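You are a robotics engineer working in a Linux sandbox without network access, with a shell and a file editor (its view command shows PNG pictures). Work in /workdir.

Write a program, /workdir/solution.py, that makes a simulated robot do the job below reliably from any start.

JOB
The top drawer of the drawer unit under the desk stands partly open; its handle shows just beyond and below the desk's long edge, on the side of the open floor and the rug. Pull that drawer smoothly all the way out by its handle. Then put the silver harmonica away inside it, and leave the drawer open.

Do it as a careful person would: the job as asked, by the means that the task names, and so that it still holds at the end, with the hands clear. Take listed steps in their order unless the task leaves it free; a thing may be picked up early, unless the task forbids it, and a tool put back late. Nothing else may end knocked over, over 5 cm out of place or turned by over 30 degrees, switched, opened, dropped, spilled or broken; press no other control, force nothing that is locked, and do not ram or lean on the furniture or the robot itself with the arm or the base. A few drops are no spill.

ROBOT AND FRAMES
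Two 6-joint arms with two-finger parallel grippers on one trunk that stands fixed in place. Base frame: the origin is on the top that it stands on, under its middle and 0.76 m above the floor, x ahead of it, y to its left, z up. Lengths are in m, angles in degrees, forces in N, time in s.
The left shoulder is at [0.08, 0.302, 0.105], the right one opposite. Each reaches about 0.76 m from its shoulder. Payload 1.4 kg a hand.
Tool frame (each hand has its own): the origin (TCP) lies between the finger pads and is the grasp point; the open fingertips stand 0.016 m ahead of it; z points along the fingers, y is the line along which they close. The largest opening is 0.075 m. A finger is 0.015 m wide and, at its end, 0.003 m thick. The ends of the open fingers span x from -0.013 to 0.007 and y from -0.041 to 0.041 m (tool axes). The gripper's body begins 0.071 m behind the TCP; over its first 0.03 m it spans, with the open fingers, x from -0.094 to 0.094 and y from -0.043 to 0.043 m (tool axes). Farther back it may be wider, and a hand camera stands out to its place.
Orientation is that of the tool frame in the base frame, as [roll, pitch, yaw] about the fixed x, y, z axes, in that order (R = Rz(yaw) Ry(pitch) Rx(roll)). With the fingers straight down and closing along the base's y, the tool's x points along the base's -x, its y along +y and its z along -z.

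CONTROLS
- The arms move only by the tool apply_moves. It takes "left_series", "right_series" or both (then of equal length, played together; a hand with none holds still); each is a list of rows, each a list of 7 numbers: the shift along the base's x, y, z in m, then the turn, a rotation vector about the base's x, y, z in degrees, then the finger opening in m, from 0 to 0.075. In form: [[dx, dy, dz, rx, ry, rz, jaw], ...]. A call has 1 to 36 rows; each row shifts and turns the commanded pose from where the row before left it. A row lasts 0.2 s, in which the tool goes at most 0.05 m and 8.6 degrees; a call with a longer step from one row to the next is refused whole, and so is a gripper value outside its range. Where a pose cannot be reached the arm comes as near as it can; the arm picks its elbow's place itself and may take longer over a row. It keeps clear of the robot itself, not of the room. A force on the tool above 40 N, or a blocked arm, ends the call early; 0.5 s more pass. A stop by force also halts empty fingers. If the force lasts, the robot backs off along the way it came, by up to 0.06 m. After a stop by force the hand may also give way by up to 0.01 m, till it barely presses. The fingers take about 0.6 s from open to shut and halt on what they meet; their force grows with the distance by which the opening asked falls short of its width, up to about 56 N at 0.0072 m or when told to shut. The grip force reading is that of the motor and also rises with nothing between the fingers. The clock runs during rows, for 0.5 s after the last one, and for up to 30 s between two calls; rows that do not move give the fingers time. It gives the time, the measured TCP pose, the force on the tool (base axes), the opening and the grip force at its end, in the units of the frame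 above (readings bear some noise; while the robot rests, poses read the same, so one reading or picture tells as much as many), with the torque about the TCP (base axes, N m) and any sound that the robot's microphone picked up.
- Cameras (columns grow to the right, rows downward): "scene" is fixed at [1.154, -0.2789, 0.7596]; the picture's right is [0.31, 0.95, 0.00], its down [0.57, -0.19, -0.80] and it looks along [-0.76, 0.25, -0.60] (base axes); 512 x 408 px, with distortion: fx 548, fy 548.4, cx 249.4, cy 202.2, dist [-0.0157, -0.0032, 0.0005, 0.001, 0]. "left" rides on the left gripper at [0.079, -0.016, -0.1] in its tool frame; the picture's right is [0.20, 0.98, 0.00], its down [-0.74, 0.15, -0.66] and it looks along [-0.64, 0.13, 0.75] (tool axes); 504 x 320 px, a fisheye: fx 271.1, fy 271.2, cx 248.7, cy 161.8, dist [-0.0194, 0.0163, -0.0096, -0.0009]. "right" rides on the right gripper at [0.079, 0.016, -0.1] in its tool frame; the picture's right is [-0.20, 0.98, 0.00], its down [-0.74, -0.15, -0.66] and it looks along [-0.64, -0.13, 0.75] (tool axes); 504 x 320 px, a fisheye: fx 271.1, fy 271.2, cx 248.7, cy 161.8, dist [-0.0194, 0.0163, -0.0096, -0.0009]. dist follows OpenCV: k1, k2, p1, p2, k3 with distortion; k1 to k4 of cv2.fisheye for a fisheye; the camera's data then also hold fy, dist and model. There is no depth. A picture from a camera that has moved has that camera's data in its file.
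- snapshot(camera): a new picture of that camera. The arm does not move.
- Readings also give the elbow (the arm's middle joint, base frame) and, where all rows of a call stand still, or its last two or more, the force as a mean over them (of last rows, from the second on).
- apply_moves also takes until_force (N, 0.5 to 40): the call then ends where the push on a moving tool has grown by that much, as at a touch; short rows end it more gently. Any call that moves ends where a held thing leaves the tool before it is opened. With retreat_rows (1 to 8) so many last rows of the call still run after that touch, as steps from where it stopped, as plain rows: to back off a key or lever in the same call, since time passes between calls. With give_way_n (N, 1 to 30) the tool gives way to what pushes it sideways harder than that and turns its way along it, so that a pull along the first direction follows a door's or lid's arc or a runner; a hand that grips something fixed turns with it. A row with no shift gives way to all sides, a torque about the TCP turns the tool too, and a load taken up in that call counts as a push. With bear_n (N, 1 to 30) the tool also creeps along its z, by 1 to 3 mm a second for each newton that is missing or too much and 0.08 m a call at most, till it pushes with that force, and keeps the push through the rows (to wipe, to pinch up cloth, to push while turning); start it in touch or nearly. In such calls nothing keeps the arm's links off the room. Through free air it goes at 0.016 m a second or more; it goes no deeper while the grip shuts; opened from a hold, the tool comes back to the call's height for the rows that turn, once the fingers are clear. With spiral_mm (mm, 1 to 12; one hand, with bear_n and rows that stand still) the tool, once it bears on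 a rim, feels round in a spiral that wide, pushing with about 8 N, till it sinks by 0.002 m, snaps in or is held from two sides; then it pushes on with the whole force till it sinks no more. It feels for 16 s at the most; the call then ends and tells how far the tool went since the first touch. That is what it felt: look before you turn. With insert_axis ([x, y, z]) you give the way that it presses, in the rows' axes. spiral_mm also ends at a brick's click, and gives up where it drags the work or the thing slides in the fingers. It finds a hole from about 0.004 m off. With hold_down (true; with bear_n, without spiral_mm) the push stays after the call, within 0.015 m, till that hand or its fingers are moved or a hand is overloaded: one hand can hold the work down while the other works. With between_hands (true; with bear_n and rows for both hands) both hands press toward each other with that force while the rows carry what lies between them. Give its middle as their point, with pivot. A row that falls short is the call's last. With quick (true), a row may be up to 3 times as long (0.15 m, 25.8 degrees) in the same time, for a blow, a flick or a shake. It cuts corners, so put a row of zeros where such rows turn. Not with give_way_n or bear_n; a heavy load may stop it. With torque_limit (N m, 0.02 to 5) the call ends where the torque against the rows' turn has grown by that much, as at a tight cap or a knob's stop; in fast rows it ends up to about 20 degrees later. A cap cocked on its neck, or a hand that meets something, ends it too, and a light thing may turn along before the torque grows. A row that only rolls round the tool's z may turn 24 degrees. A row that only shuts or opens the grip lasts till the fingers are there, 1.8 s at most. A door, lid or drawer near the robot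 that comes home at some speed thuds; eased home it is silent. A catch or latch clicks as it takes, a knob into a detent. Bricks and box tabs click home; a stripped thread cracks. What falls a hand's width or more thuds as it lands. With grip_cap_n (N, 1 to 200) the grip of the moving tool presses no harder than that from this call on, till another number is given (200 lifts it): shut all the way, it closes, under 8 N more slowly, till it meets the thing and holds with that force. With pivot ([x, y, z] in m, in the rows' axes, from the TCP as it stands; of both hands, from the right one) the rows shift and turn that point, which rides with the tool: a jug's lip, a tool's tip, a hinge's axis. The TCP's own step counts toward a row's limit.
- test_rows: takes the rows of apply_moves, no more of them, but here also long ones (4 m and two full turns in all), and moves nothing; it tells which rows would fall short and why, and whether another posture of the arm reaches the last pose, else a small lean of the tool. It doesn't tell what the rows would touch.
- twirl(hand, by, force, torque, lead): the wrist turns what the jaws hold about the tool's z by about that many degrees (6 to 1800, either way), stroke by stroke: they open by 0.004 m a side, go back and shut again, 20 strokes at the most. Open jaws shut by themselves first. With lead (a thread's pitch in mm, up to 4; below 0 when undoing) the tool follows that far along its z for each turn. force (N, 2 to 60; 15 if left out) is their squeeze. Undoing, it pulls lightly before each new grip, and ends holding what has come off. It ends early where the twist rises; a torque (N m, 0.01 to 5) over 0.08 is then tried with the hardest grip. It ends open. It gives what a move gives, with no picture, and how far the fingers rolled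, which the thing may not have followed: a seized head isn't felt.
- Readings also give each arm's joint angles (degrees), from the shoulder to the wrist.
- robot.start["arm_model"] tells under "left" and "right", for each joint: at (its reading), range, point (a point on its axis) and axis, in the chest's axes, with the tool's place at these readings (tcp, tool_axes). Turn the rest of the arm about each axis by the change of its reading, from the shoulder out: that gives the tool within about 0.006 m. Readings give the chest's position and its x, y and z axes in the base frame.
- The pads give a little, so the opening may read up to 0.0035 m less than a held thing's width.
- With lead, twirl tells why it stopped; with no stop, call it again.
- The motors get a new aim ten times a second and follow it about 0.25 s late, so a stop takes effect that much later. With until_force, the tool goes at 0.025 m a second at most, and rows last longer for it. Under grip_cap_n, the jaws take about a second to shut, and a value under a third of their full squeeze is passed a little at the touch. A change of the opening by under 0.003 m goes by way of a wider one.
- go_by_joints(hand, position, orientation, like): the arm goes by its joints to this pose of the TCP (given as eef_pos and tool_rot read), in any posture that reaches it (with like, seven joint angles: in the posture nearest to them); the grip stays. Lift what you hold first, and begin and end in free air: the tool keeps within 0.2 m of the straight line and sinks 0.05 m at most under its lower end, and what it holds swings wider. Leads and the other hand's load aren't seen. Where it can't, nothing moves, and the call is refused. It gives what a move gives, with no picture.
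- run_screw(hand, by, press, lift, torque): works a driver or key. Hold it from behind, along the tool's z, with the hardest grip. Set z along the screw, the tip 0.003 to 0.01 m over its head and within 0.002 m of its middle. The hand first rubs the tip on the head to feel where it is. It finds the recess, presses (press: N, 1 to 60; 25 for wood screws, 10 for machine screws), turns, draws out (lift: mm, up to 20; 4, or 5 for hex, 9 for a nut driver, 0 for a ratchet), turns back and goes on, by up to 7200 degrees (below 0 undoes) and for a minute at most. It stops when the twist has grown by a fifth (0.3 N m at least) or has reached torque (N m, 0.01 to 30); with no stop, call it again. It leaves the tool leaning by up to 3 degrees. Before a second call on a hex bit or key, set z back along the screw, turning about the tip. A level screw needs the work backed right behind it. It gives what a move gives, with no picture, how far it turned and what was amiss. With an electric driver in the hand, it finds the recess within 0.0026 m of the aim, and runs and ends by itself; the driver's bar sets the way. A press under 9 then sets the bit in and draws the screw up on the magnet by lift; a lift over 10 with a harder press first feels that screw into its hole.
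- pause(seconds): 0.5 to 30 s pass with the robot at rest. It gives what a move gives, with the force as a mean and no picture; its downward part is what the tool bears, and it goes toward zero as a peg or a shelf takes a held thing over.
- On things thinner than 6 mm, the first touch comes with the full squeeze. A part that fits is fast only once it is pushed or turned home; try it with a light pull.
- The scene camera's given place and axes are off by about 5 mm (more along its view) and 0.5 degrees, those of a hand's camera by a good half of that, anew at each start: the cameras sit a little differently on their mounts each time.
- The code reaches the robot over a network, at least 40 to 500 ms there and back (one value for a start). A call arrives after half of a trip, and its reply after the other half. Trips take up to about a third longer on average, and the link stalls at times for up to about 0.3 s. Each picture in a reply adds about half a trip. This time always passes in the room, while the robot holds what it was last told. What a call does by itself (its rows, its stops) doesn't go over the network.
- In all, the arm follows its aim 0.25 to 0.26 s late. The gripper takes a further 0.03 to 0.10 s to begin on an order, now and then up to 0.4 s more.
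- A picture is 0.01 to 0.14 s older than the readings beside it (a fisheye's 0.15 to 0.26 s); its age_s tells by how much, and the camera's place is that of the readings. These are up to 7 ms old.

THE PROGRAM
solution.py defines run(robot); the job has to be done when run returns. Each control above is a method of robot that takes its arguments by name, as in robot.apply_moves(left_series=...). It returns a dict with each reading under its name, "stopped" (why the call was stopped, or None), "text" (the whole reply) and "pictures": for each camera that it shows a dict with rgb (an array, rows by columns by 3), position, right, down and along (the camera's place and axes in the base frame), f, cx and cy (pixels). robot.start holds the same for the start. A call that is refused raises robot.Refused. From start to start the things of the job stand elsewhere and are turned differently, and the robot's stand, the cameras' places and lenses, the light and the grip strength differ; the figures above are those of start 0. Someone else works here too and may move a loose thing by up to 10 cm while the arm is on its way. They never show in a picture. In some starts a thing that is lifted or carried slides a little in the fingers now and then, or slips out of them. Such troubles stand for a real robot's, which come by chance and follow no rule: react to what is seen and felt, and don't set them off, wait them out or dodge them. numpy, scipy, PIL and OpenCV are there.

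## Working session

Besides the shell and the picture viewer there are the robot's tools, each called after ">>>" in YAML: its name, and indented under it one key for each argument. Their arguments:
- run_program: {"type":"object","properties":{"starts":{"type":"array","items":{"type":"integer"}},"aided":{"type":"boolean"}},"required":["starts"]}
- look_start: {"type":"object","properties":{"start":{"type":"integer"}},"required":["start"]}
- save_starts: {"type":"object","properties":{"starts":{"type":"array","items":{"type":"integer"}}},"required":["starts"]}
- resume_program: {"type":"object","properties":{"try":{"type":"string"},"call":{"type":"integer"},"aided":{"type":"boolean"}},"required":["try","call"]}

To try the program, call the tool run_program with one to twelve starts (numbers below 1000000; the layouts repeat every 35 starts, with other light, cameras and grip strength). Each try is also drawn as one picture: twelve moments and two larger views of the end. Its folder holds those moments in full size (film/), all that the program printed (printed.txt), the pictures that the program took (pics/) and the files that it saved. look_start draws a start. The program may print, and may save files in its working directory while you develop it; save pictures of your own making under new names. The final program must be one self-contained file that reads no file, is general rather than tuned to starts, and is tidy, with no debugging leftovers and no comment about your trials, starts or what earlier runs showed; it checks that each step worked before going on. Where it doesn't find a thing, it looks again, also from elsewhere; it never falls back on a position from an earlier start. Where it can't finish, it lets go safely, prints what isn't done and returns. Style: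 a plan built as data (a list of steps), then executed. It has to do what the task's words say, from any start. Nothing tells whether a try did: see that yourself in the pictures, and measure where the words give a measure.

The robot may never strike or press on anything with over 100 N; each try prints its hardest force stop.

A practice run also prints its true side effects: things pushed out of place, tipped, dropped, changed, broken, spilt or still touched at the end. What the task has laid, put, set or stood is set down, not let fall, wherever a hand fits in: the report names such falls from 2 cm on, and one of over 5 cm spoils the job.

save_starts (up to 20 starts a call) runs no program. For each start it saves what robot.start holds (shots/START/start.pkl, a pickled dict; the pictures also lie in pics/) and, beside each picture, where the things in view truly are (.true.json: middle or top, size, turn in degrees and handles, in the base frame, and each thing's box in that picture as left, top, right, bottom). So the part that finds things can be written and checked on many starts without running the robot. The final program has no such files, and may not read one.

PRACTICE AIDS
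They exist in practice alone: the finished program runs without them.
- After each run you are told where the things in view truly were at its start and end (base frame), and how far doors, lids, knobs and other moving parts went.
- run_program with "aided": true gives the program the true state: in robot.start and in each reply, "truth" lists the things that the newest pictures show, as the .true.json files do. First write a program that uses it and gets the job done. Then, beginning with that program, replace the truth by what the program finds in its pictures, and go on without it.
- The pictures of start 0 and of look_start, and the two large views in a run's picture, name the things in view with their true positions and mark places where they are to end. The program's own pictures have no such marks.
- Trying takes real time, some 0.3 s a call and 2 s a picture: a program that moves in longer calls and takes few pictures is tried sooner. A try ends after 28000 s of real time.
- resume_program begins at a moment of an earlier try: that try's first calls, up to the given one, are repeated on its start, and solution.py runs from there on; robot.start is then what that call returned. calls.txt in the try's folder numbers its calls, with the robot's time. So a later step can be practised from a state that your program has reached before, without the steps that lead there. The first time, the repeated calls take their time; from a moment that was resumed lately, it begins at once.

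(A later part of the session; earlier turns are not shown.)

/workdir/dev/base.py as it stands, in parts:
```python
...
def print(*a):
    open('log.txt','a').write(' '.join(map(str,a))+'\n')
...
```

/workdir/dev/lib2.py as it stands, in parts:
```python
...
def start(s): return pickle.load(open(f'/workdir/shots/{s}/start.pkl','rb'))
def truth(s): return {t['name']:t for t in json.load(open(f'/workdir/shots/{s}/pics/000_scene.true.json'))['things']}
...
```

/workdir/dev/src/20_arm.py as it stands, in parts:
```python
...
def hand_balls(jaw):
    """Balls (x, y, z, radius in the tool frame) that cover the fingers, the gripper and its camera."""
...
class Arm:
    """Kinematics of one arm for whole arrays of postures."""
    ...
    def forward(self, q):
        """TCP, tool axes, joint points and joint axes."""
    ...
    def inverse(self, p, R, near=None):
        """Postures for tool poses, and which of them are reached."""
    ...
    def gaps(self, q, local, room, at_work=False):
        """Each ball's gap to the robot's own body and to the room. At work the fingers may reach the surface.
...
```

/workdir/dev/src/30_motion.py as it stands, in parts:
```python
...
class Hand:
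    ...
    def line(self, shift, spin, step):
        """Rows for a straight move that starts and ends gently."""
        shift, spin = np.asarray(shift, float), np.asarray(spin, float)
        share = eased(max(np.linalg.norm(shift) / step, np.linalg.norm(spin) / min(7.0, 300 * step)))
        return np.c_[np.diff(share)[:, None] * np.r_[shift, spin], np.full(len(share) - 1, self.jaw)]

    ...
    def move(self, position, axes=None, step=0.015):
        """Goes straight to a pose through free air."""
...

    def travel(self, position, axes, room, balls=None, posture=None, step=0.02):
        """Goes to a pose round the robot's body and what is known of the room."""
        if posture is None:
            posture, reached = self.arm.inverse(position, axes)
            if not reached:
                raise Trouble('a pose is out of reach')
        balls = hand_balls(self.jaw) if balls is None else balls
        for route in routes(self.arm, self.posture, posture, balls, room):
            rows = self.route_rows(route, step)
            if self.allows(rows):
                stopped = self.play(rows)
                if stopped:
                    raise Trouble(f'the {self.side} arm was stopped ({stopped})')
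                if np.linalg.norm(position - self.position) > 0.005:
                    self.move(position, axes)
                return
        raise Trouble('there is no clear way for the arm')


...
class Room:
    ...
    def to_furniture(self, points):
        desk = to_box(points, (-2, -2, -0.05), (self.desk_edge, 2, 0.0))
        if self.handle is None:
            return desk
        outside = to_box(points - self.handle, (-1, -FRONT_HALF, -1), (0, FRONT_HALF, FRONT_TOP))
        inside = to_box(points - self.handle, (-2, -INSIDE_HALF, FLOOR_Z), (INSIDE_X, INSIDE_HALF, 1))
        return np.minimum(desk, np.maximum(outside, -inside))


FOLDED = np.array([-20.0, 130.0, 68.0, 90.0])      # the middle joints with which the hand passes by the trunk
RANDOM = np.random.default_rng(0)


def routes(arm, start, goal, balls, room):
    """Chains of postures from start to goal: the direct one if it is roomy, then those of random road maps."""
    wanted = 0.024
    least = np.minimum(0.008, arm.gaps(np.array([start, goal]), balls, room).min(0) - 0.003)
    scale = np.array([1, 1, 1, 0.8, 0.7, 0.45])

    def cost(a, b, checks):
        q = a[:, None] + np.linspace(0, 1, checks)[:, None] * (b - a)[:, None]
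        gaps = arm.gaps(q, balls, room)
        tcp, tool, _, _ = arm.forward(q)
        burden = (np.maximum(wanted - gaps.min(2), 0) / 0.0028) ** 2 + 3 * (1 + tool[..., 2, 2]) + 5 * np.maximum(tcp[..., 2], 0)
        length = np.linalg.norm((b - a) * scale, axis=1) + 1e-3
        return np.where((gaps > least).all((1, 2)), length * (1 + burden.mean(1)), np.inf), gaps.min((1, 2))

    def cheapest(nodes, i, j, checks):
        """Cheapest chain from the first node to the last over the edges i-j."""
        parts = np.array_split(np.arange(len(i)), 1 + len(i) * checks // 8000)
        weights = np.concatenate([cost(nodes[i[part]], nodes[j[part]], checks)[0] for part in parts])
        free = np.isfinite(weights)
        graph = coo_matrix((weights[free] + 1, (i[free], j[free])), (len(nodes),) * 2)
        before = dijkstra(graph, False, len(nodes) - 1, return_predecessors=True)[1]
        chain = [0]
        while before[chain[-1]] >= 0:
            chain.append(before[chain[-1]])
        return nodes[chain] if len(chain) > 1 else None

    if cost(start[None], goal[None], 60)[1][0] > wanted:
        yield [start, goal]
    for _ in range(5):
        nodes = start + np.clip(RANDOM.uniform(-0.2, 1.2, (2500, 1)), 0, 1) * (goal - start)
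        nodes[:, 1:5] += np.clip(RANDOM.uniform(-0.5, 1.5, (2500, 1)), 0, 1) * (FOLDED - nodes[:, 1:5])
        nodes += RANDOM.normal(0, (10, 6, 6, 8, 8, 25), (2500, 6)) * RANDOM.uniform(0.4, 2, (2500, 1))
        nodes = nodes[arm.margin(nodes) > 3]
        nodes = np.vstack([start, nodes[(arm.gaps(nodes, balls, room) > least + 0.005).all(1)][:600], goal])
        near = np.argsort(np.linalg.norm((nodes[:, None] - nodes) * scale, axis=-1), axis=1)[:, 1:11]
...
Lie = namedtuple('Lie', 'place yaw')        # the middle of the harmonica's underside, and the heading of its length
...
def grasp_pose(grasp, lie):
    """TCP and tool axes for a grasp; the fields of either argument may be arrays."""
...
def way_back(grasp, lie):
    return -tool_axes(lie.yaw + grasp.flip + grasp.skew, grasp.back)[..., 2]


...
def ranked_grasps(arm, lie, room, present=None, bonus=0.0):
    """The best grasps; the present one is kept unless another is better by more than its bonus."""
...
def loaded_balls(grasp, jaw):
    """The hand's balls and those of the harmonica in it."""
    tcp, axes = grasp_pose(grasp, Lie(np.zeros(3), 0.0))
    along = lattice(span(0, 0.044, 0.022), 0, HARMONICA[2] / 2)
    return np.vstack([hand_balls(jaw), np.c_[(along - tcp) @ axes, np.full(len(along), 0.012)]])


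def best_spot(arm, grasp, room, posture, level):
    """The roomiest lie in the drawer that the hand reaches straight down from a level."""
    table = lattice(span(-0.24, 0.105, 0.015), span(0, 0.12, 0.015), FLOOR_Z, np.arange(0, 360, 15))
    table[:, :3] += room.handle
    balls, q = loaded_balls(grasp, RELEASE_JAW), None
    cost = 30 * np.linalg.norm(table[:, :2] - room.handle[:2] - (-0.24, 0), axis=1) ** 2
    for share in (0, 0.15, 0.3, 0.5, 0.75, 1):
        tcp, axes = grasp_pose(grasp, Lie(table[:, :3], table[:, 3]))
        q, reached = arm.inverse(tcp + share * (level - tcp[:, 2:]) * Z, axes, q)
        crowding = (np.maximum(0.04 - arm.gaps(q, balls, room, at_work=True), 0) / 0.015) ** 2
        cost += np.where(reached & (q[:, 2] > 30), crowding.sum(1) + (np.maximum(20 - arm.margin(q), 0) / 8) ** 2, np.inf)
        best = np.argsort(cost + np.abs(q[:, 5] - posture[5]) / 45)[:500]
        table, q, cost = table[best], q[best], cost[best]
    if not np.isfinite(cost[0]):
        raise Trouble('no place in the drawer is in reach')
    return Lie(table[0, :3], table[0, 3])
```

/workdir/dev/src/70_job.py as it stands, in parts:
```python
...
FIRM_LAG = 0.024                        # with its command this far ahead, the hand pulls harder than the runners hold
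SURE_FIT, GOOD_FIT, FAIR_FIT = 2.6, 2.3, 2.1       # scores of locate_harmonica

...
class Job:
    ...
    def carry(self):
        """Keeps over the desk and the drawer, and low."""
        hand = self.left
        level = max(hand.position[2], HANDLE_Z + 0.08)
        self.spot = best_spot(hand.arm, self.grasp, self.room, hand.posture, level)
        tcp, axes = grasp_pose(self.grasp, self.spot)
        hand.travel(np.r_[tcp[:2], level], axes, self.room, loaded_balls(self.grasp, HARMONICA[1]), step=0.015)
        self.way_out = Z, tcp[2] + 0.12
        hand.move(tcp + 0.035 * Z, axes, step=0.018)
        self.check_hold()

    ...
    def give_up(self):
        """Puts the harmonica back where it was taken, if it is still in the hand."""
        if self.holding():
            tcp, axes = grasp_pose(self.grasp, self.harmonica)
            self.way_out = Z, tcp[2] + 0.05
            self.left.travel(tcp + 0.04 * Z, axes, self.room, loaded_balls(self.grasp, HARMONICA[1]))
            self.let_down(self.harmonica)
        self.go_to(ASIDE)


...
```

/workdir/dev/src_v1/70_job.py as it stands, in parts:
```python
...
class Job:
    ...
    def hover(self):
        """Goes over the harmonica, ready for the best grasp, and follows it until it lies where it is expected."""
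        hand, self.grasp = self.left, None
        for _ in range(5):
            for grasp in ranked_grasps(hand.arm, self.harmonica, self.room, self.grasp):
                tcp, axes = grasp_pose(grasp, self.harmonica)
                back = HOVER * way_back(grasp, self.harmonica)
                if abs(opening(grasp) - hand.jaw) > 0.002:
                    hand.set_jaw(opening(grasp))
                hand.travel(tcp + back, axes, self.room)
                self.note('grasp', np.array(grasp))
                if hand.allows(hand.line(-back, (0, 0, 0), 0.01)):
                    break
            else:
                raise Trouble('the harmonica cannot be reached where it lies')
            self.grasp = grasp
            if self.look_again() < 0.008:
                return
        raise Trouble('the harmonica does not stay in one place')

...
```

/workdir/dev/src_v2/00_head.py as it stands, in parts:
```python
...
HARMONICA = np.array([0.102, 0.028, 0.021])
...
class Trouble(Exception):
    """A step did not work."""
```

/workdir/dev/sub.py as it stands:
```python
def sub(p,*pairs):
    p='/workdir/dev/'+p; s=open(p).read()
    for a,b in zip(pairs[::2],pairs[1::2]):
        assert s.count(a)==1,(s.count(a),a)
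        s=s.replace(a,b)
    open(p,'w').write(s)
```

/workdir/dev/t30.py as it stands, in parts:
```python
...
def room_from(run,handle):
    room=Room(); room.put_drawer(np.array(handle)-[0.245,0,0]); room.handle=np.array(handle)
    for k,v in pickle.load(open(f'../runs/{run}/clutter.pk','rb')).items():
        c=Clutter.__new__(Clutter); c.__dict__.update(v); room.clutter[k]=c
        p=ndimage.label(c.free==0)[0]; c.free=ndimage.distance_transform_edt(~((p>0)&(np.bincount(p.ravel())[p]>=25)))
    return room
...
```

View /workdir/dev/v.png

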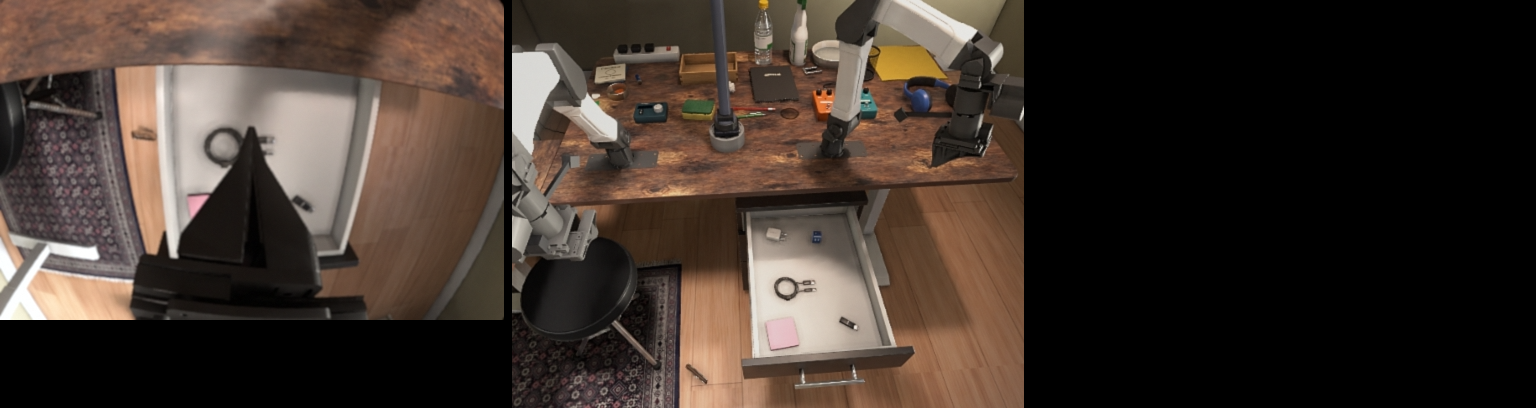

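```bash
cd /workdir/dev
python3 - <<'E'
from sub import sub
sub('src/30_motion.py',
'''    def travel(self, position, axes, room, balls=None, posture=None, step=0.02):
        """Goes to a pose round the robot's body and what is known of the room."""
        if posture is None:
            posture, reached = self.arm.inverse(position, axes)
            if not reached:
                raise Trouble('a pose is out of reach')
        balls = hand_balls(self.jaw) if balls is None else balls
        for route in routes(self.arm, self.posture, posture, balls, room):
''','''    def travel(self, position, axes, room, grasp=None, step=0.02):
        """Goes to a pose round the robot's body and what is known of the room, with the harmonica if a grasp is given."""
        posture, reached = self.arm.inverse(position, axes)
        if not reached:
            raise Trouble('a pose is out of reach')
        balls = loaded_balls(grasp, HARMONICA[1]) if grasp else hand_balls(self.jaw)
        for route in routes(self.arm, self.posture, posture, balls, room, laden=bool(grasp)):
''',
'''        return np.minimum(desk, np.maximum(outside, -inside))
''','''        return np.minimum(desk, np.maximum(outside, -inside))

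    def exposure(self, points):
        """How far places near or past the desk's edge are off the drawer's middle, so that the floor is under them."""
        near_edge = np.clip((points[..., 0] - self.desk_edge + 0.1) / 0.06, 0, 1)
        return near_edge * np.maximum(np.abs(points[..., 1] - self.handle[1]) - 0.025, 0)
''',
'''def routes(arm, start, goal, balls, room):
    """Chains of postures from start to goal: the direct one if it is roomy, then those of random road maps."""
    wanted = 0.024
''','''def routes(arm, start, goal, balls, room, laden):
    """Chains of postures from start to goal: the direct one if it is roomy, then those of random road maps.

    They keep low, and with a load over the desk and the drawer."""
''',
'''        gaps = arm.gaps(q, balls, room)
        tcp, tool, _, _ = arm.forward(q)
        burden = (np.maximum(wanted - gaps.min(2), 0) / 0.0028) ** 2 + 3 * (1 + tool[..., 2, 2]) + 5 * np.maximum(tcp[..., 2], 0)
        length = np.linalg.norm((b - a) * scale, axis=1) + 1e-3
        return np.where((gaps > least).all((1, 2)), length * (1 + burden.mean(1)), np.inf), gaps.min((1, 2))
''','''        gaps = arm.gaps(q, balls, room)
        tcp, tool, _, _ = arm.forward(q)
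        risk = (np.maximum(0.024 - gaps.min(2), 0) / 0.0028) ** 2
        if laden:
            risk += (room.exposure(tcp) / 0.025) ** 2 + (np.maximum(tcp[..., 2] - 0.075, 0) / 0.03) ** 2
        burden = risk + 3 * (1 + tool[..., 2, 2]) + 5 * np.maximum(tcp[..., 2], 0)
        length = np.linalg.norm((b - a) * scale, axis=1) + 1e-3
        return np.where((gaps > least).all((1, 2)), length * (1 + burden.mean(1)), np.inf), risk.max(1)
''',
"    if cost(start[None], goal[None], 60)[1][0] > wanted:","    if cost(start[None], goal[None], 60)[1][0] < 0.5:",
'''def best_spot(arm, grasp, room, posture, level):
    """The roomiest lie in the drawer that the hand reaches straight down from a level."""
''','''def way_down(grasp, lie, room, level):
    """Places of the TCP from over the drawer's middle line, at a level, down to a lie in the drawer; and the tool's axes."""
    tcp, axes = grasp_pose(grasp, lie)
    return np.where((True, False, False), tcp, (0, room.handle[1], level)), tcp + 0.035 * Z, tcp, axes


def best_spot(arm, grasp, room, posture, level):
    """The roomiest lie in the drawer that the hand reaches from a level."""
''',
'''    cost = 30 * np.linalg.norm(table[:, :2] - room.handle[:2] - (-0.24, 0), axis=1) ** 2
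    for share in (0, 0.15, 0.3, 0.5, 0.75, 1):
        tcp, axes = grasp_pose(grasp, Lie(table[:, :3], table[:, 3]))
        q, reached = arm.inverse(tcp + share * (level - tcp[:, 2:]) * Z, axes, q)
''','''    cost = np.square((table[:, :2] - room.handle[:2] - (-0.24, 0)) / (0.1, 0.05)).sum(1)
    for share in (None, 0, 0.2, 0.45, 0.7, 1):
        high, low, tcp, axes = way_down(grasp, Lie(table[:, :3], table[:, 3]), room, level)
        q, reached = arm.inverse(tcp if share is None else low + share * (high - low), axes, q)
''')
sub('src/70_job.py',
'''        """Keeps over the desk and the drawer, and low."""
''','',
'''        tcp, axes = grasp_pose(self.grasp, self.spot)
        hand.travel(np.r_[tcp[:2], level], axes, self.room, loaded_balls(self.grasp, HARMONICA[1]), step=0.015)
        self.way_out = Z, tcp[2] + 0.12
        hand.move(tcp + 0.035 * Z, axes, step=0.018)
''','''        high, low, tcp, axes = way_down(self.grasp, self.spot, self.room, level)
        hand.travel(high, axes, self.room, self.grasp, step=0.018)
        self.way_out = Z, tcp[2] + 0.12
        hand.move(low, axes, step=0.018)
''',
"self.room, loaded_balls(self.grasp, HARMONICA[1]))","self.room, self.grasp)",
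"2.6, 2.3, 2.1 ","2.6, 2.3, 2.05 ",
)
E
cat > t46.py <<'E'
from t30 import *
part=int(sys.argv[1]); im=np.full((2*330,3*330,3),255,np.uint8); P=lambda p,k:(int(330*(k%3)+ (p[1]+0.08)*700),int(330*(k//3)+(p[0]+0.08)*650))
for s in range(part,25,2):
    st=start(s); A=Arm(st,'left'); T=np.array(truth(s)['top pedestal drawer']['handles'][0]); H=truth(s)['harmonica']; lie=Lie(np.array(H['centre'])*[1,1,0],H['yaw'])
    room=room_from('014_start0',T+[0.245,0,0]); sh=T[:2]-[0.328,0.22]
    for c in room.clutter.values(): c.corner=c.corner+sh
    g=ranked_grasps(A,lie,room)[0]; tcp,ax=grasp_pose(g,lie); p=tcp+0.045*way_back(g,lie); q0=A.inverse(p,ax)[0]; g=g._replace(skew=0.,side=0.)
    t0=time.time(); spot=best_spot(A,g,room,q0,p[2]); high,low,tcp,ax=way_down(g,spot,room,p[2]); q1,ok=A.inverse(high,ax); B=loaded_balls(g,0.028)
    r=next(routes(A,q0,q1,B,room,True),None)
    if r is None: print(s,'none'); continue
    qs=np.vstack([np.linspace(a,b,20) for a,b in zip(r,r[1:])]); t=A.forward(qs)[0]; edge=T[0]-0.162; ne=np.abs(t[:,0]-edge)<0.03
    print(s,'spot',np.round(1000*(spot.place-room.handle))[:2],spot.yaw,'n',len(r),'gap',round(1000*A.gaps(qs,B,room).min()),'zmax',round(1000*t[:,2].max()),'dy at edge',np.round(1000*(t[ne,1]-T[1])[[0,-1]]) if ne.any() else None,'len',round(1000*np.linalg.norm(np.diff(t,axis=0),axis=1).sum()),round(time.time()-t0,1))
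E
(OMP_NUM_THREADS=1 python3 t46.py 0 > o1.txt & OMP_NUM_THREADS=1 python3 t46.py 1 > o2.txt; wait); cat o1.txt o2.txt
```

```text
0 spot [-195.    0.] 30.0 n 4 gap 23 zmax 83 dy at edge [-49. -24.] len 367 3.6
2 spot [-255.   90.] 300.0 n 3 gap 21 zmax 67 dy at edge [ -9. -17.] len 283 3.4
4 spot [-180.    0.] 45.0 n 4 gap 20 zmax 93 dy at edge [-65. -38.] len 404 3.8
6 spot [-195.    0.] 120.0 n 3 gap 21 zmax 77 dy at edge [-59. -10.] len 387 3.5
8 spot [-285.   90.] 345.0 n 5 gap 24 zmax 80 dy at edge [-28. -14.] len 401 4.3
10 spot [-285.   90.] 345.0 n 5 gap -6 zmax 81 dy at edge [-28. -31.] len 349 3.3
12 spot [-195.    0.] 120.0 n 4 gap 17 zmax 77 dy at edge [  4. -18.] len 466 3.6
14 spot [-180.  -45.] 90.0 n 4 gap 32 zmax 66 dy at edge [-50. -33.] len 271 3.1
16 spot [-255.   90.] 315.0 n 2 gap 35 zmax 73 dy at edge [-27. -33.] len 258 0.9
18 spot [-315.   90.] 345.0 n 7 gap -11 zmax 94 dy at edge [ 1. -6.] len 334 4.1
20 spot [-180.  -15.] 300.0 n 5 gap 17 zmax 82 dy at edge [-53. -31.] len 361 3.2
22 spot [-180.  -30.] 105.0 n 5 gap 11 zmax 83 dy at edge [-39. -18.] len 408 3.2
24 spot [-180.  -45.] 270.0 n 3 gap -2 zmax 69 dy at edge [79. 29.] len 281 2.9
1 spot [-180.  -30.] 270.0 n 7 gap 9 zmax 86 dy at edge [-69. -49.] len 479 3.6
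3 spot [-180.  -15.] 240.0 n 6 gap 16 zmax 76 dy at edge [-50. -25.] len 439 4.3
5 spot [-270.   90.] 315.0 n 5 gap 21 zmax 114 dy at edge [-42. -18.] len 334 3.7
7 spot [-180.  -15.] 300.0 n 5 gap 21 zmax 79 dy at edge [-49. -23.] len 418 4.7
9 spot [-270.   90.] 150.0 n 2 gap 30 zmax 78 dy at edge [-26. -30.] len 255 0.9
11 spot [-285.   90.] 345.0 n 6 gap 8 zmax 78 dy at edge [-84. -28.] len 252 3.1
13 spot [-285.   90.] 345.0 n 4 gap 38 zmax 82 dy at edge [55. 29.] len 185 3.2
15 spot [-180.  -45.] 90.0 n 8 gap 17 zmax 99 dy at edge [-55. -35.] len 403 3.9
17 spot [-195.   15.] 300.0 n 5 gap 18 zmax 84 dy at edge [-11.  -0.] len 517 3.4
19 spot [-255.   90.] 60.0 n 5 gap 23 zmax 95 dy at edge [-21. -27.] len 462 4.0
21 spot [-195.    0.] 300.0 n 4 gap 22 zmax 80 dy at edge [16. -7.] len 480 3.8
23 spot [-180.  -15.] 15.0 n 6 gap 22 zmax 94 dy at edge [-34. -36.] len 450 3.6
```

```bash
cd /workdir; wc -l dev/src/*.py; cat dev/mk.sh
```

```text
   32 dev/src/00_head.py
   52 dev/src/10_geom.py
  114 dev/src/20_arm.py
  317 dev/src/30_motion.py
   96 dev/src/40_camera.py
  178 dev/src/50_see.py
  422 dev/src/70_job.py
 1211 total
cd /workdir; (cat dev/src/*.py; for f in "$@"; do cat dev/$f; done) > solution.py; python3 -m py_compile solution.py
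```

```bash
cd /workdir; cat dev/src/70_job.py
```

```text
# ---------------------------------------------------------------- the job

# Poses of the left hand, as position and the angles of tool_axes: one that hides nothing from the
# scene camera, and those from which its own camera looks round.
ASIDE = ((0.25, 0.5, 0.13), (50, -15))
OVER_DRAWER = [((0.42, 0.17, 0.03), (90,)), ((0.45, 0.09, 0.03), (90,))]
OVER_DESK = [((0.16, 0.14, 0.11), (-150, -8)), ((0.02, 0.16, 0.11), (165, -8)), ((-0.08, 0.22, 0.12), (120, -8)),
             ((0.14, 0.15, 0.11), (-62, -8))]

BAR_DEPTH = 0.005                       # the bar is gripped this far ahead of the TCP
GRIP_TILTS, HOOK_TILT, HOOK_JAW = (-8.0, 0.0), 10.0, 0.07
FIRM_LAG = 0.024                        # with its command this far ahead, the hand pulls harder than the runners hold
SURE_FIT, GOOD_FIT, FAIR_FIT = 2.6, 2.3, 2.05       # scores of locate_harmonica


def pulling_axes(tilt):
    """Fingers down and closing along x, their tips tilted away from the robot."""
    return turn(Y, -tilt) @ tool_axes(90.0)


def twist(yaw, other):
    """The least turn that brings a bar from one heading in line with another."""
    return (other - yaw + 90) % 180 - 90


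class Job:
    def __init__(self, robot):
        self.robot = robot
        self.left, self.right = Hand(robot, 'left'), Hand(robot, 'right')
        self.room = Room()
        self.drawer_out = self.carrying = self.stowed = False
        self.stop = None                            # where the scene camera saw the handle at its stop
        self.before = None                          # its picture from before the harmonica was touched
        self.sighting = self.harmonica = self.grasp = self.spot = None
        self.doubts = []                            # where it seemed to lie but could not be picked up
        self.way_out = Z, -np.inf                   # the direction and the level that lead into free air

    # ------------------------------------------------------------ moving and looking

    def go_to(self, pose):
        self.left.travel(np.array(pose[0]), tool_axes(*pose[1]), self.room, step=0.03)

    def withdraw(self):
        (way, level), hand = self.way_out, self.left
        self.way_out = Z, -np.inf
        if hand.position[2] < level:
            hand.shift(way / way[2] * (level - hand.position[2]), step=0.01)

    def touch_down(self, target, beyond, at_most):
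        """Lowers the hand until it touches, between so much above a target and so much beyond; then takes the push away."""
        hand, above = self.left, target + 0.006 * Z
        for _ in range(2):
            rows = [hand.line(leg, (0, 0, 0), 0.004) for leg in (above - hand.position, -(0.006 + beyond) * Z)]
            if not hand.play(np.vstack(rows), until_force=8):
                hand.shift(np.clip(hand.position[2] - target[2] + beyond, 0, 0.01) * Z, step=0.004)
            if hand.position[2] < target[2] + 0.012:
                break
        if hand.position[2] > target[2] + at_most:
            raise Trouble('the hand did not get all the way down')

    def scene(self):
        camera = Camera(self.robot.snapshot(camera='scene')['pictures']['scene'])
        return camera.without(arm_bodies(self.left) + arm_bodies(self.right), 1)

    def make_room(self):
        """Swings the right arm round to its own side."""
        hand = self.right
        if hand.position[1] > hand.arm.points[0, 1] + 0.1:
            hand.play(hand.route_rows([hand.posture, np.r_[0, hand.posture[1:]]], 0.03))
            if hand.position[1] > hand.arm.points[0, 1] + 0.1:
                raise Trouble('it did not get there')

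    # ------------------------------------------------------------ the drawer

    def find_handle(self):
        for pose in (None, ASIDE, *OVER_DRAWER):
            if pose:
                self.go_to(pose)
            handle = locate_handle(self.left.look() if pose in OVER_DRAWER else self.scene())
            if handle is not None:
                self.room.put_drawer(handle)
                return
        raise Trouble('no camera shows it')

    def aim_at_handle(self, from_afar=False):
        """Updates the handle's place from the hand's camera. From close by, the fingers hide the bar's end."""
        handle = locate_handle(self.left.look(), self.room.handle)
        if handle is None:
            raise Trouble('the handle is not where it was expected')
        self.room.handle = np.where((True, from_afar, False), handle, self.room.handle)

    def hold_on_bar(self):
        """The place on the bar, well between the posts, that lets the arm reach farthest."""
        return self.room.handle + Y * np.clip(self.left.arm.points[0, 1] - 0.044 - self.room.handle[1], -0.028, 0.028)

    def reach(self, start, tilt):
        """How far along x the hand can go from start with the elbow still bent."""
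        way = np.arange(0.0, 0.45, 0.002)
        q, reached = self.left.arm.inverse(start + way[:, None] * X, pulling_axes(np.full(len(way), tilt)))
        return way[reached & (q[:, 2] > 30)].max(initial=0.0)

    def beyond_grip(self):
        return self.drawer_out or self.reach(self.hold_on_bar(), GRIP_TILTS[1]) < 0.06

    def grip_handle(self):
        hand, axes = self.left, pulling_axes(GRIP_TILTS[0])
        hand.set_jaw(0.034)
        hand.travel(self.hold_on_bar() - 0.11 * axes[:, 2], axes, self.room, step=0.03)
        self.way_out = -axes[:, 2], HANDLE_Z + 0.1
        self.aim_at_handle(from_afar=True)
        for distance in (0.06, 0.03):
            hand.move(self.hold_on_bar() - distance * axes[:, 2], axes, step=0.012)
            self.aim_at_handle()
        if hand.shift(self.hold_on_bar() - BAR_DEPTH * axes[:, 2] - hand.position, step=0.005, until_force=14):
            raise Trouble('the fingers met something on the way')
        hand.set_jaw(0.0, force=22)
        if not 0.007 < hand.width < 0.02:
            raise Trouble('the fingers did not close on the bar')

    def draw(self, tilt):
        """One slow, even pull as far as the arm reaches or the drawer gives; then the pull is taken away.

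        Tells how far the hand got and whether the drawer held it back."""
        hand, start = self.left, self.left.position
        way = self.reach(start, tilt)
        spin = rotation_between(hand.axes, pulling_axes(tilt))[1] * Y
        stopped = hand.shift(way * X, spin, max(0.005, way / 32), until_force=15)
        got = hand.position[0] - start[0]
        if not stopped:
            hand.shift(-0.8 * max(way - got, 0) * X, step=0.006)
        return got, bool(stopped) or way - got > FIRM_LAG

    def pull_drawer(self):
        hand, before = self.left, self.left.position[0]
        self.way_out = Z, HANDLE_Z + 0.1
        self.draw(GRIP_TILTS[1])
        if hand.width < 0.007:
            raise Trouble('the handle slipped out of the fingers')
        self.room.handle[0] += hand.position[0] - before
        hand.set_jaw(0.02)
        self.withdraw()

    def hook_handle(self):
        """The grip may end short of the stop; the outer finger of the open hand, behind the bar, reaches farther."""
        hand, axes = self.left, pulling_axes(HOOK_TILT)
        outer_tip, inner_tip = lattice(-0.003, (-HOOK_JAW / 2, HOOK_JAW / 2), 0.016) @ axes.T

        def hook(height):
            return self.hold_on_bar() + (-0.02 - outer_tip[0], 0, height - inner_tip[2])
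        hand.travel(hook(0.085), axes, self.room)
        self.way_out = Z, hand.position[2]
        hand.set_jaw(HOOK_JAW)
        self.aim_at_handle(from_afar=True)
        for height in (0.06, 0.035):
            hand.move(hook(height), axes, step=0.01)
            self.aim_at_handle()
        self.touch_down(hook(FLOOR_Z), 0.002, at_most=0.016)
        hand.shift(0.005 * Z)

    def ease_to_stop(self):
        hand = self.left
        for _ in range(4):
            hand.shift((0, 0, 0), rotation_between(hand.axes, pulling_axes(HOOK_TILT))[1] * Y)
            got, held_back = self.draw(HOOK_TILT)
            if got < 0.008:
                break
        self.room.handle[0] = hand.position[0] + HOOK_JAW / 2 + 0.005 + BAR_RADIUS
        self.stop = locate_handle(self.scene(), self.room.handle)
        hand.shift(-0.009 * X, step=0.005)
        self.withdraw()
        if got >= 0.008 or not held_back:
            raise Trouble('the stop was not felt')
        self.aim_at_handle(from_afar=True)
        self.drawer_out = True

    def drawer_floor(self):
        return self.room.handle + lattice(span(-0.29, 0.208, 0.008), span(0, 0.152, 0.008), FLOOR_Z)

    def drawer_in(self, camera):
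        """Checks in a scene picture that the drawer is at its stop, and shifts the camera to where the hand finds it."""
        camera, handle = copy.copy(camera), locate_handle(camera, self.room.handle)
        if self.stop is not None and (handle is None or handle[0] < self.stop[0] - 0.006):
            self.drawer_out = False
            raise Trouble('the drawer is no longer all the way out')
        if handle is not None:
            camera.position = camera.position + self.room.handle - handle
        return camera

    def look_into_drawer(self):
        self.go_to(ASIDE)
        camera, floor = self.drawer_in(self.scene()), self.drawer_floor()
        things = (sharp(camera, floor) > 0.5) | (np.hypot(*tints(camera, floor)) > 0.15)
        self.room.clutter['drawer'] = Clutter(camera, things, floor.min(0), floor.max(0), DRAWER_CLUTTER)
        self.before = camera

    # ------------------------------------------------------------ finding the harmonica

    def desk_top(self):
        return lattice(np.arange(-0.16, self.room.desk_edge - 0.025, 0.008), span(0.14, 0.24, 0.008), 0)

    def greyish(self, camera):
        return greyish(camera.without(fixed_bodies(self.left.arm), 5), self.desk_top())

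    def on_desk(self, camera, new=np.nan):
        """The harmonica's best fit among what is grey or new on the desk."""
        def doubt(poses):
            return sum(0.15 * (np.linalg.norm(poses[:, :3] - place, axis=1) < 0.05) for place in self.doubts)
        camera = camera.without(upright_bodies(self.left.arm), 1.5)
        grey = camera.without([foot_plate(self.left.arm)], 1.5).visible(self.greyish(camera))
        return locate_harmonica(camera, np.fmax(grey, new), self.desk_top(), doubt)

    def in_drawer(self, camera):
        """The harmonica's best fit among what has come into the drawer."""
        camera = self.drawer_in(camera)
        return locate_harmonica(camera, changed(camera, self.before), self.drawer_floor())

    def map_desk(self, camera, lie):
        """Notes what else lies on the desk."""
        desk = self.desk_top()
        things = (self.greyish(camera) > 0.6) | (np.hypot(*tints(camera, desk)) > 0.35)
        things &= ~camera.without(fixed_bodies(self.left.arm) + [harmonica_body(lie)], 5).hidden
        self.room.clutter['desk'] = Clutter(camera, things, (-0.32, -0.15, 0), (desk[:, 0].max() - 0.02, 0.55), DESK_CLUTTER)

    def find_harmonica(self):
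        self.go_to(ASIDE)
        self.room.misreading = np.zeros(3)
        scene = self.scene()
        camera = aligned(scene, self.greyish(scene), self.left.arm)
        fit = self.on_desk(camera)
        if self.sighting is not None:
            fit = best_of(fit, self.on_desk(camera, changed(scene, self.before)), self.in_drawer(scene))
        self.map_desk(camera, fit.lie)
        if fit.score < FAIR_FIT:
            fit = self.search_desk()
            self.map_desk(camera, fit.lie)
        if self.sighting is None:
            self.before.hidden = self.before.hidden | camera.cover([harmonica_body(fit.lie)], 4)
        self.sighting = self.harmonica = fit.lie
        self.doubts.append(fit.lie.place)

    def search_desk(self):
        """Looks over the desk with the hand's camera."""
        fits = []
        for pose in OVER_DESK:
            self.go_to(pose)
            fits.append(self.on_desk(self.left.look()))
            if fits[-1].score > SURE_FIT:
                break
        if best_of(*fits).score < GOOD_FIT:
            self.doubts = []
            raise Trouble('no camera shows it')
        return best_of(*fits)

    def look_again(self):
        """Updates the harmonica's lie from the hand's camera; tells how far its ends are from where they were."""
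        old, camera = self.harmonica, self.left.look()
        places = old.place + lattice(span(0, 0.042, 0.006), span(0, 0.042, 0.006), 0)

        def doubt(poses):
            away = np.linalg.norm(poses[:, :3] - old.place, axis=1) / 0.05
            return 0.3 * np.minimum(away ** 2 / 2 + (twist(old.yaw, poses[:, 3]) / 30) ** 2, 1)
        unlike = sharp(camera, places) if old.place[2] < 0 else self.greyish(camera)
        seen, score = locate_harmonica(camera, unlike, places, doubt)
        if score < FAIR_FIT:
            raise Trouble('it is not where it was seen before')
        turned = twist(old.yaw, seen.yaw)
        self.harmonica = Lie(seen.place, old.yaw + turned)
        self.room.misreading = np.clip(self.sighting.place - seen.place, -0.03, 0.03)
        return np.linalg.norm(seen.place - old.place) + abs(np.radians(turned)) * HARMONICA[0] / 2

    # ------------------------------------------------------------ moving the harmonica

    def may_descend(self, grasp, spare):
        """Whether the robot's own check lets the hand down into a grasp, with so much to spare at either finger."""
        hand = self.left
        tcp, axes = grasp_pose(grasp, self.harmonica)
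        way = [hand.position, tcp + 0.034 * way_back(grasp, self.harmonica), tcp + 0.006 * Z, tcp - spare * Z]
        rows = hand.rows(np.array(way), np.array([hand.axes, axes, axes, axes]))
        rows[:, 6] = min(opening(grasp) + 2 * spare, 0.075)
        return hand.allows(rows)

    def hover(self):
        """Goes over the harmonica, ready for the best grasp, and follows it until it lies where it is expected."""
        hand, self.grasp = self.left, None
        for looks in range(5):
            for grasp in ranked_grasps(hand.arm, self.harmonica, self.room, self.grasp, 5 * looks ** 2):
                tcp, axes = grasp_pose(grasp, self.harmonica)
                back = HOVER * way_back(grasp, self.harmonica)
                if abs(opening(grasp) - hand.jaw) > 0.002:
                    hand.set_jaw(opening(grasp))
                hand.travel(tcp + back, axes, self.room)
                if self.may_descend(grasp, 0.002):
                    break
            else:
                raise Trouble('it cannot be reached where it lies')
            self.grasp = grasp
            if self.look_again() < 0.015 and self.may_descend(grasp, 0.002):
                return
        raise Trouble('it does not stay in one place')

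    def pick(self):
        hand, back = self.left, way_back(self.grasp, self.harmonica)
        tcp, axes = grasp_pose(self.grasp, self.harmonica)
        self.way_out = back, tcp[2] + 0.045 * back[2]
        hand.move(tcp + 0.038 * back, axes, step=0.008)
        if self.look_again() > 0.025:
            raise Trouble('it has moved')
        tcp, axes = grasp_pose(self.grasp, self.harmonica)
        hand.move(tcp + 0.034 * back, axes, step=0.008)
        self.touch_down(tcp, 0.016, at_most=0.02)
        hand.shift(0.002 * Z)
        hand.set_jaw(0.0, force=35)
        if not 0.017 < hand.width < 0.036:
            raise Trouble('the fingers did not close on it')
        self.carrying, self.doubts = True, []
        self.grasp = self.grasp._replace(skew=0.0, side=0.0)    # it has lined up with the fingers
        self.withdraw()
        self.check_hold()

    def holding(self):
        return self.carrying and 0.016 < self.left.width < 0.036

    def check_hold(self):
        if not self.holding():
            raise Trouble('it slipped out of the fingers')

    def carry(self):
        hand = self.left
        level = max(hand.position[2], HANDLE_Z + 0.08)
        self.spot = best_spot(hand.arm, self.grasp, self.room, hand.posture, level)
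        high, low, tcp, axes = way_down(self.grasp, self.spot, self.room, level)
        hand.travel(high, axes, self.room, self.grasp, step=0.018)
        self.way_out = Z, tcp[2] + 0.12
        hand.move(low, axes, step=0.018)
        self.check_hold()

    def let_down(self, lie):
        """Lowers the harmonica until the surface bears it, and lets go."""
        hand, tcp = self.left, grasp_pose(self.grasp, lie)[0]
        self.touch_down(tcp, 0.018, at_most=0.025)
        self.check_hold()
        hand.set_jaw(RELEASE_JAW)
        self.carrying = False
        self.withdraw()

    def set_down(self):
        self.let_down(self.spot)
        self.stowed = True

    def check(self):
        self.go_to(ASIDE)
        if self.in_drawer(self.scene()).score < GOOD_FIT:
            self.stowed = False
            raise Trouble('the harmonica is not seen in the drawer')

    # ------------------------------------------------------------ after a trouble

    def get_clear(self):
        """Lets go of anything but the harmonica and rises into free air."""
        hand = self.left
        hand.set_jaw(hand.jaw)
        if not self.holding():
            self.carrying = False
            if hand.jaw == 0:
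                hand.set_jaw(min(hand.width + 0.009, 0.075))
        self.withdraw()

    def give_up(self):
        """Puts the harmonica back where it was taken, if it is still in the hand."""
        if self.holding():
            tcp, axes = grasp_pose(self.grasp, self.harmonica)
            self.way_out = Z, tcp[2] + 0.05
            self.left.travel(tcp + 0.04 * Z, axes, self.room, self.grasp)
            self.let_down(self.harmonica)
        self.go_to(ASIDE)


# ---------------------------------------------------------------- the plan

Step = namedtuple('Step', 'aim action needless')

PLAN = [
    Step('move the right arm out of the way', Job.make_room, lambda job: False),
    Step("find the top drawer's handle", Job.find_handle, lambda job: job.drawer_out),
    Step('grip the handle', Job.grip_handle, Job.beyond_grip),
    Step('pull the drawer out', Job.pull_drawer, Job.beyond_grip),
    Step('hook a finger behind the handle', Job.hook_handle, lambda job: job.drawer_out),
    Step('ease the drawer against its stop', Job.ease_to_stop, lambda job: job.drawer_out),
    Step('see what lies in the drawer', Job.look_into_drawer, lambda job: job.before is not None),
    Step('find the harmonica', Job.find_harmonica, lambda job: job.carrying or job.stowed),
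    Step('reach over the harmonica', Job.hover, lambda job: job.carrying or job.stowed),
    Step('pick the harmonica up', Job.pick, lambda job: job.carrying or job.stowed),
    Step('carry the harmonica into the drawer', Job.carry, lambda job: job.stowed),
    Step('set the harmonica down', Job.set_down, lambda job: job.stowed),
    Step('take the hand away and check the result', Job.check, lambda job: False),
]
ROUNDS = 12


def run(robot):
    """Works through the plan; after a trouble the hand gets clear and the steps still needed are taken again."""
    job = Job(robot)
    for _ in range(ROUNDS):
        try:
            for step in PLAN:
                if not step.needless(job):
                    step.action(job)
            print('Done: the drawer is all the way out and the harmonica lies in it.')
            return
        except (Trouble, robot.Refused) as trouble:
            print(f'Could not {step.aim}: {trouble}.')
            job.get_clear()
    try:
        job.give_up()
    except (Trouble, robot.Refused) as trouble:
        print(f'Could not let go and take the hand away: {trouble}.')
    if not job.drawer_out:
        print('Not done: the drawer is not all the way out.')
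    if not job.stowed:
        print('Not done: the harmonica is not put away.')
```

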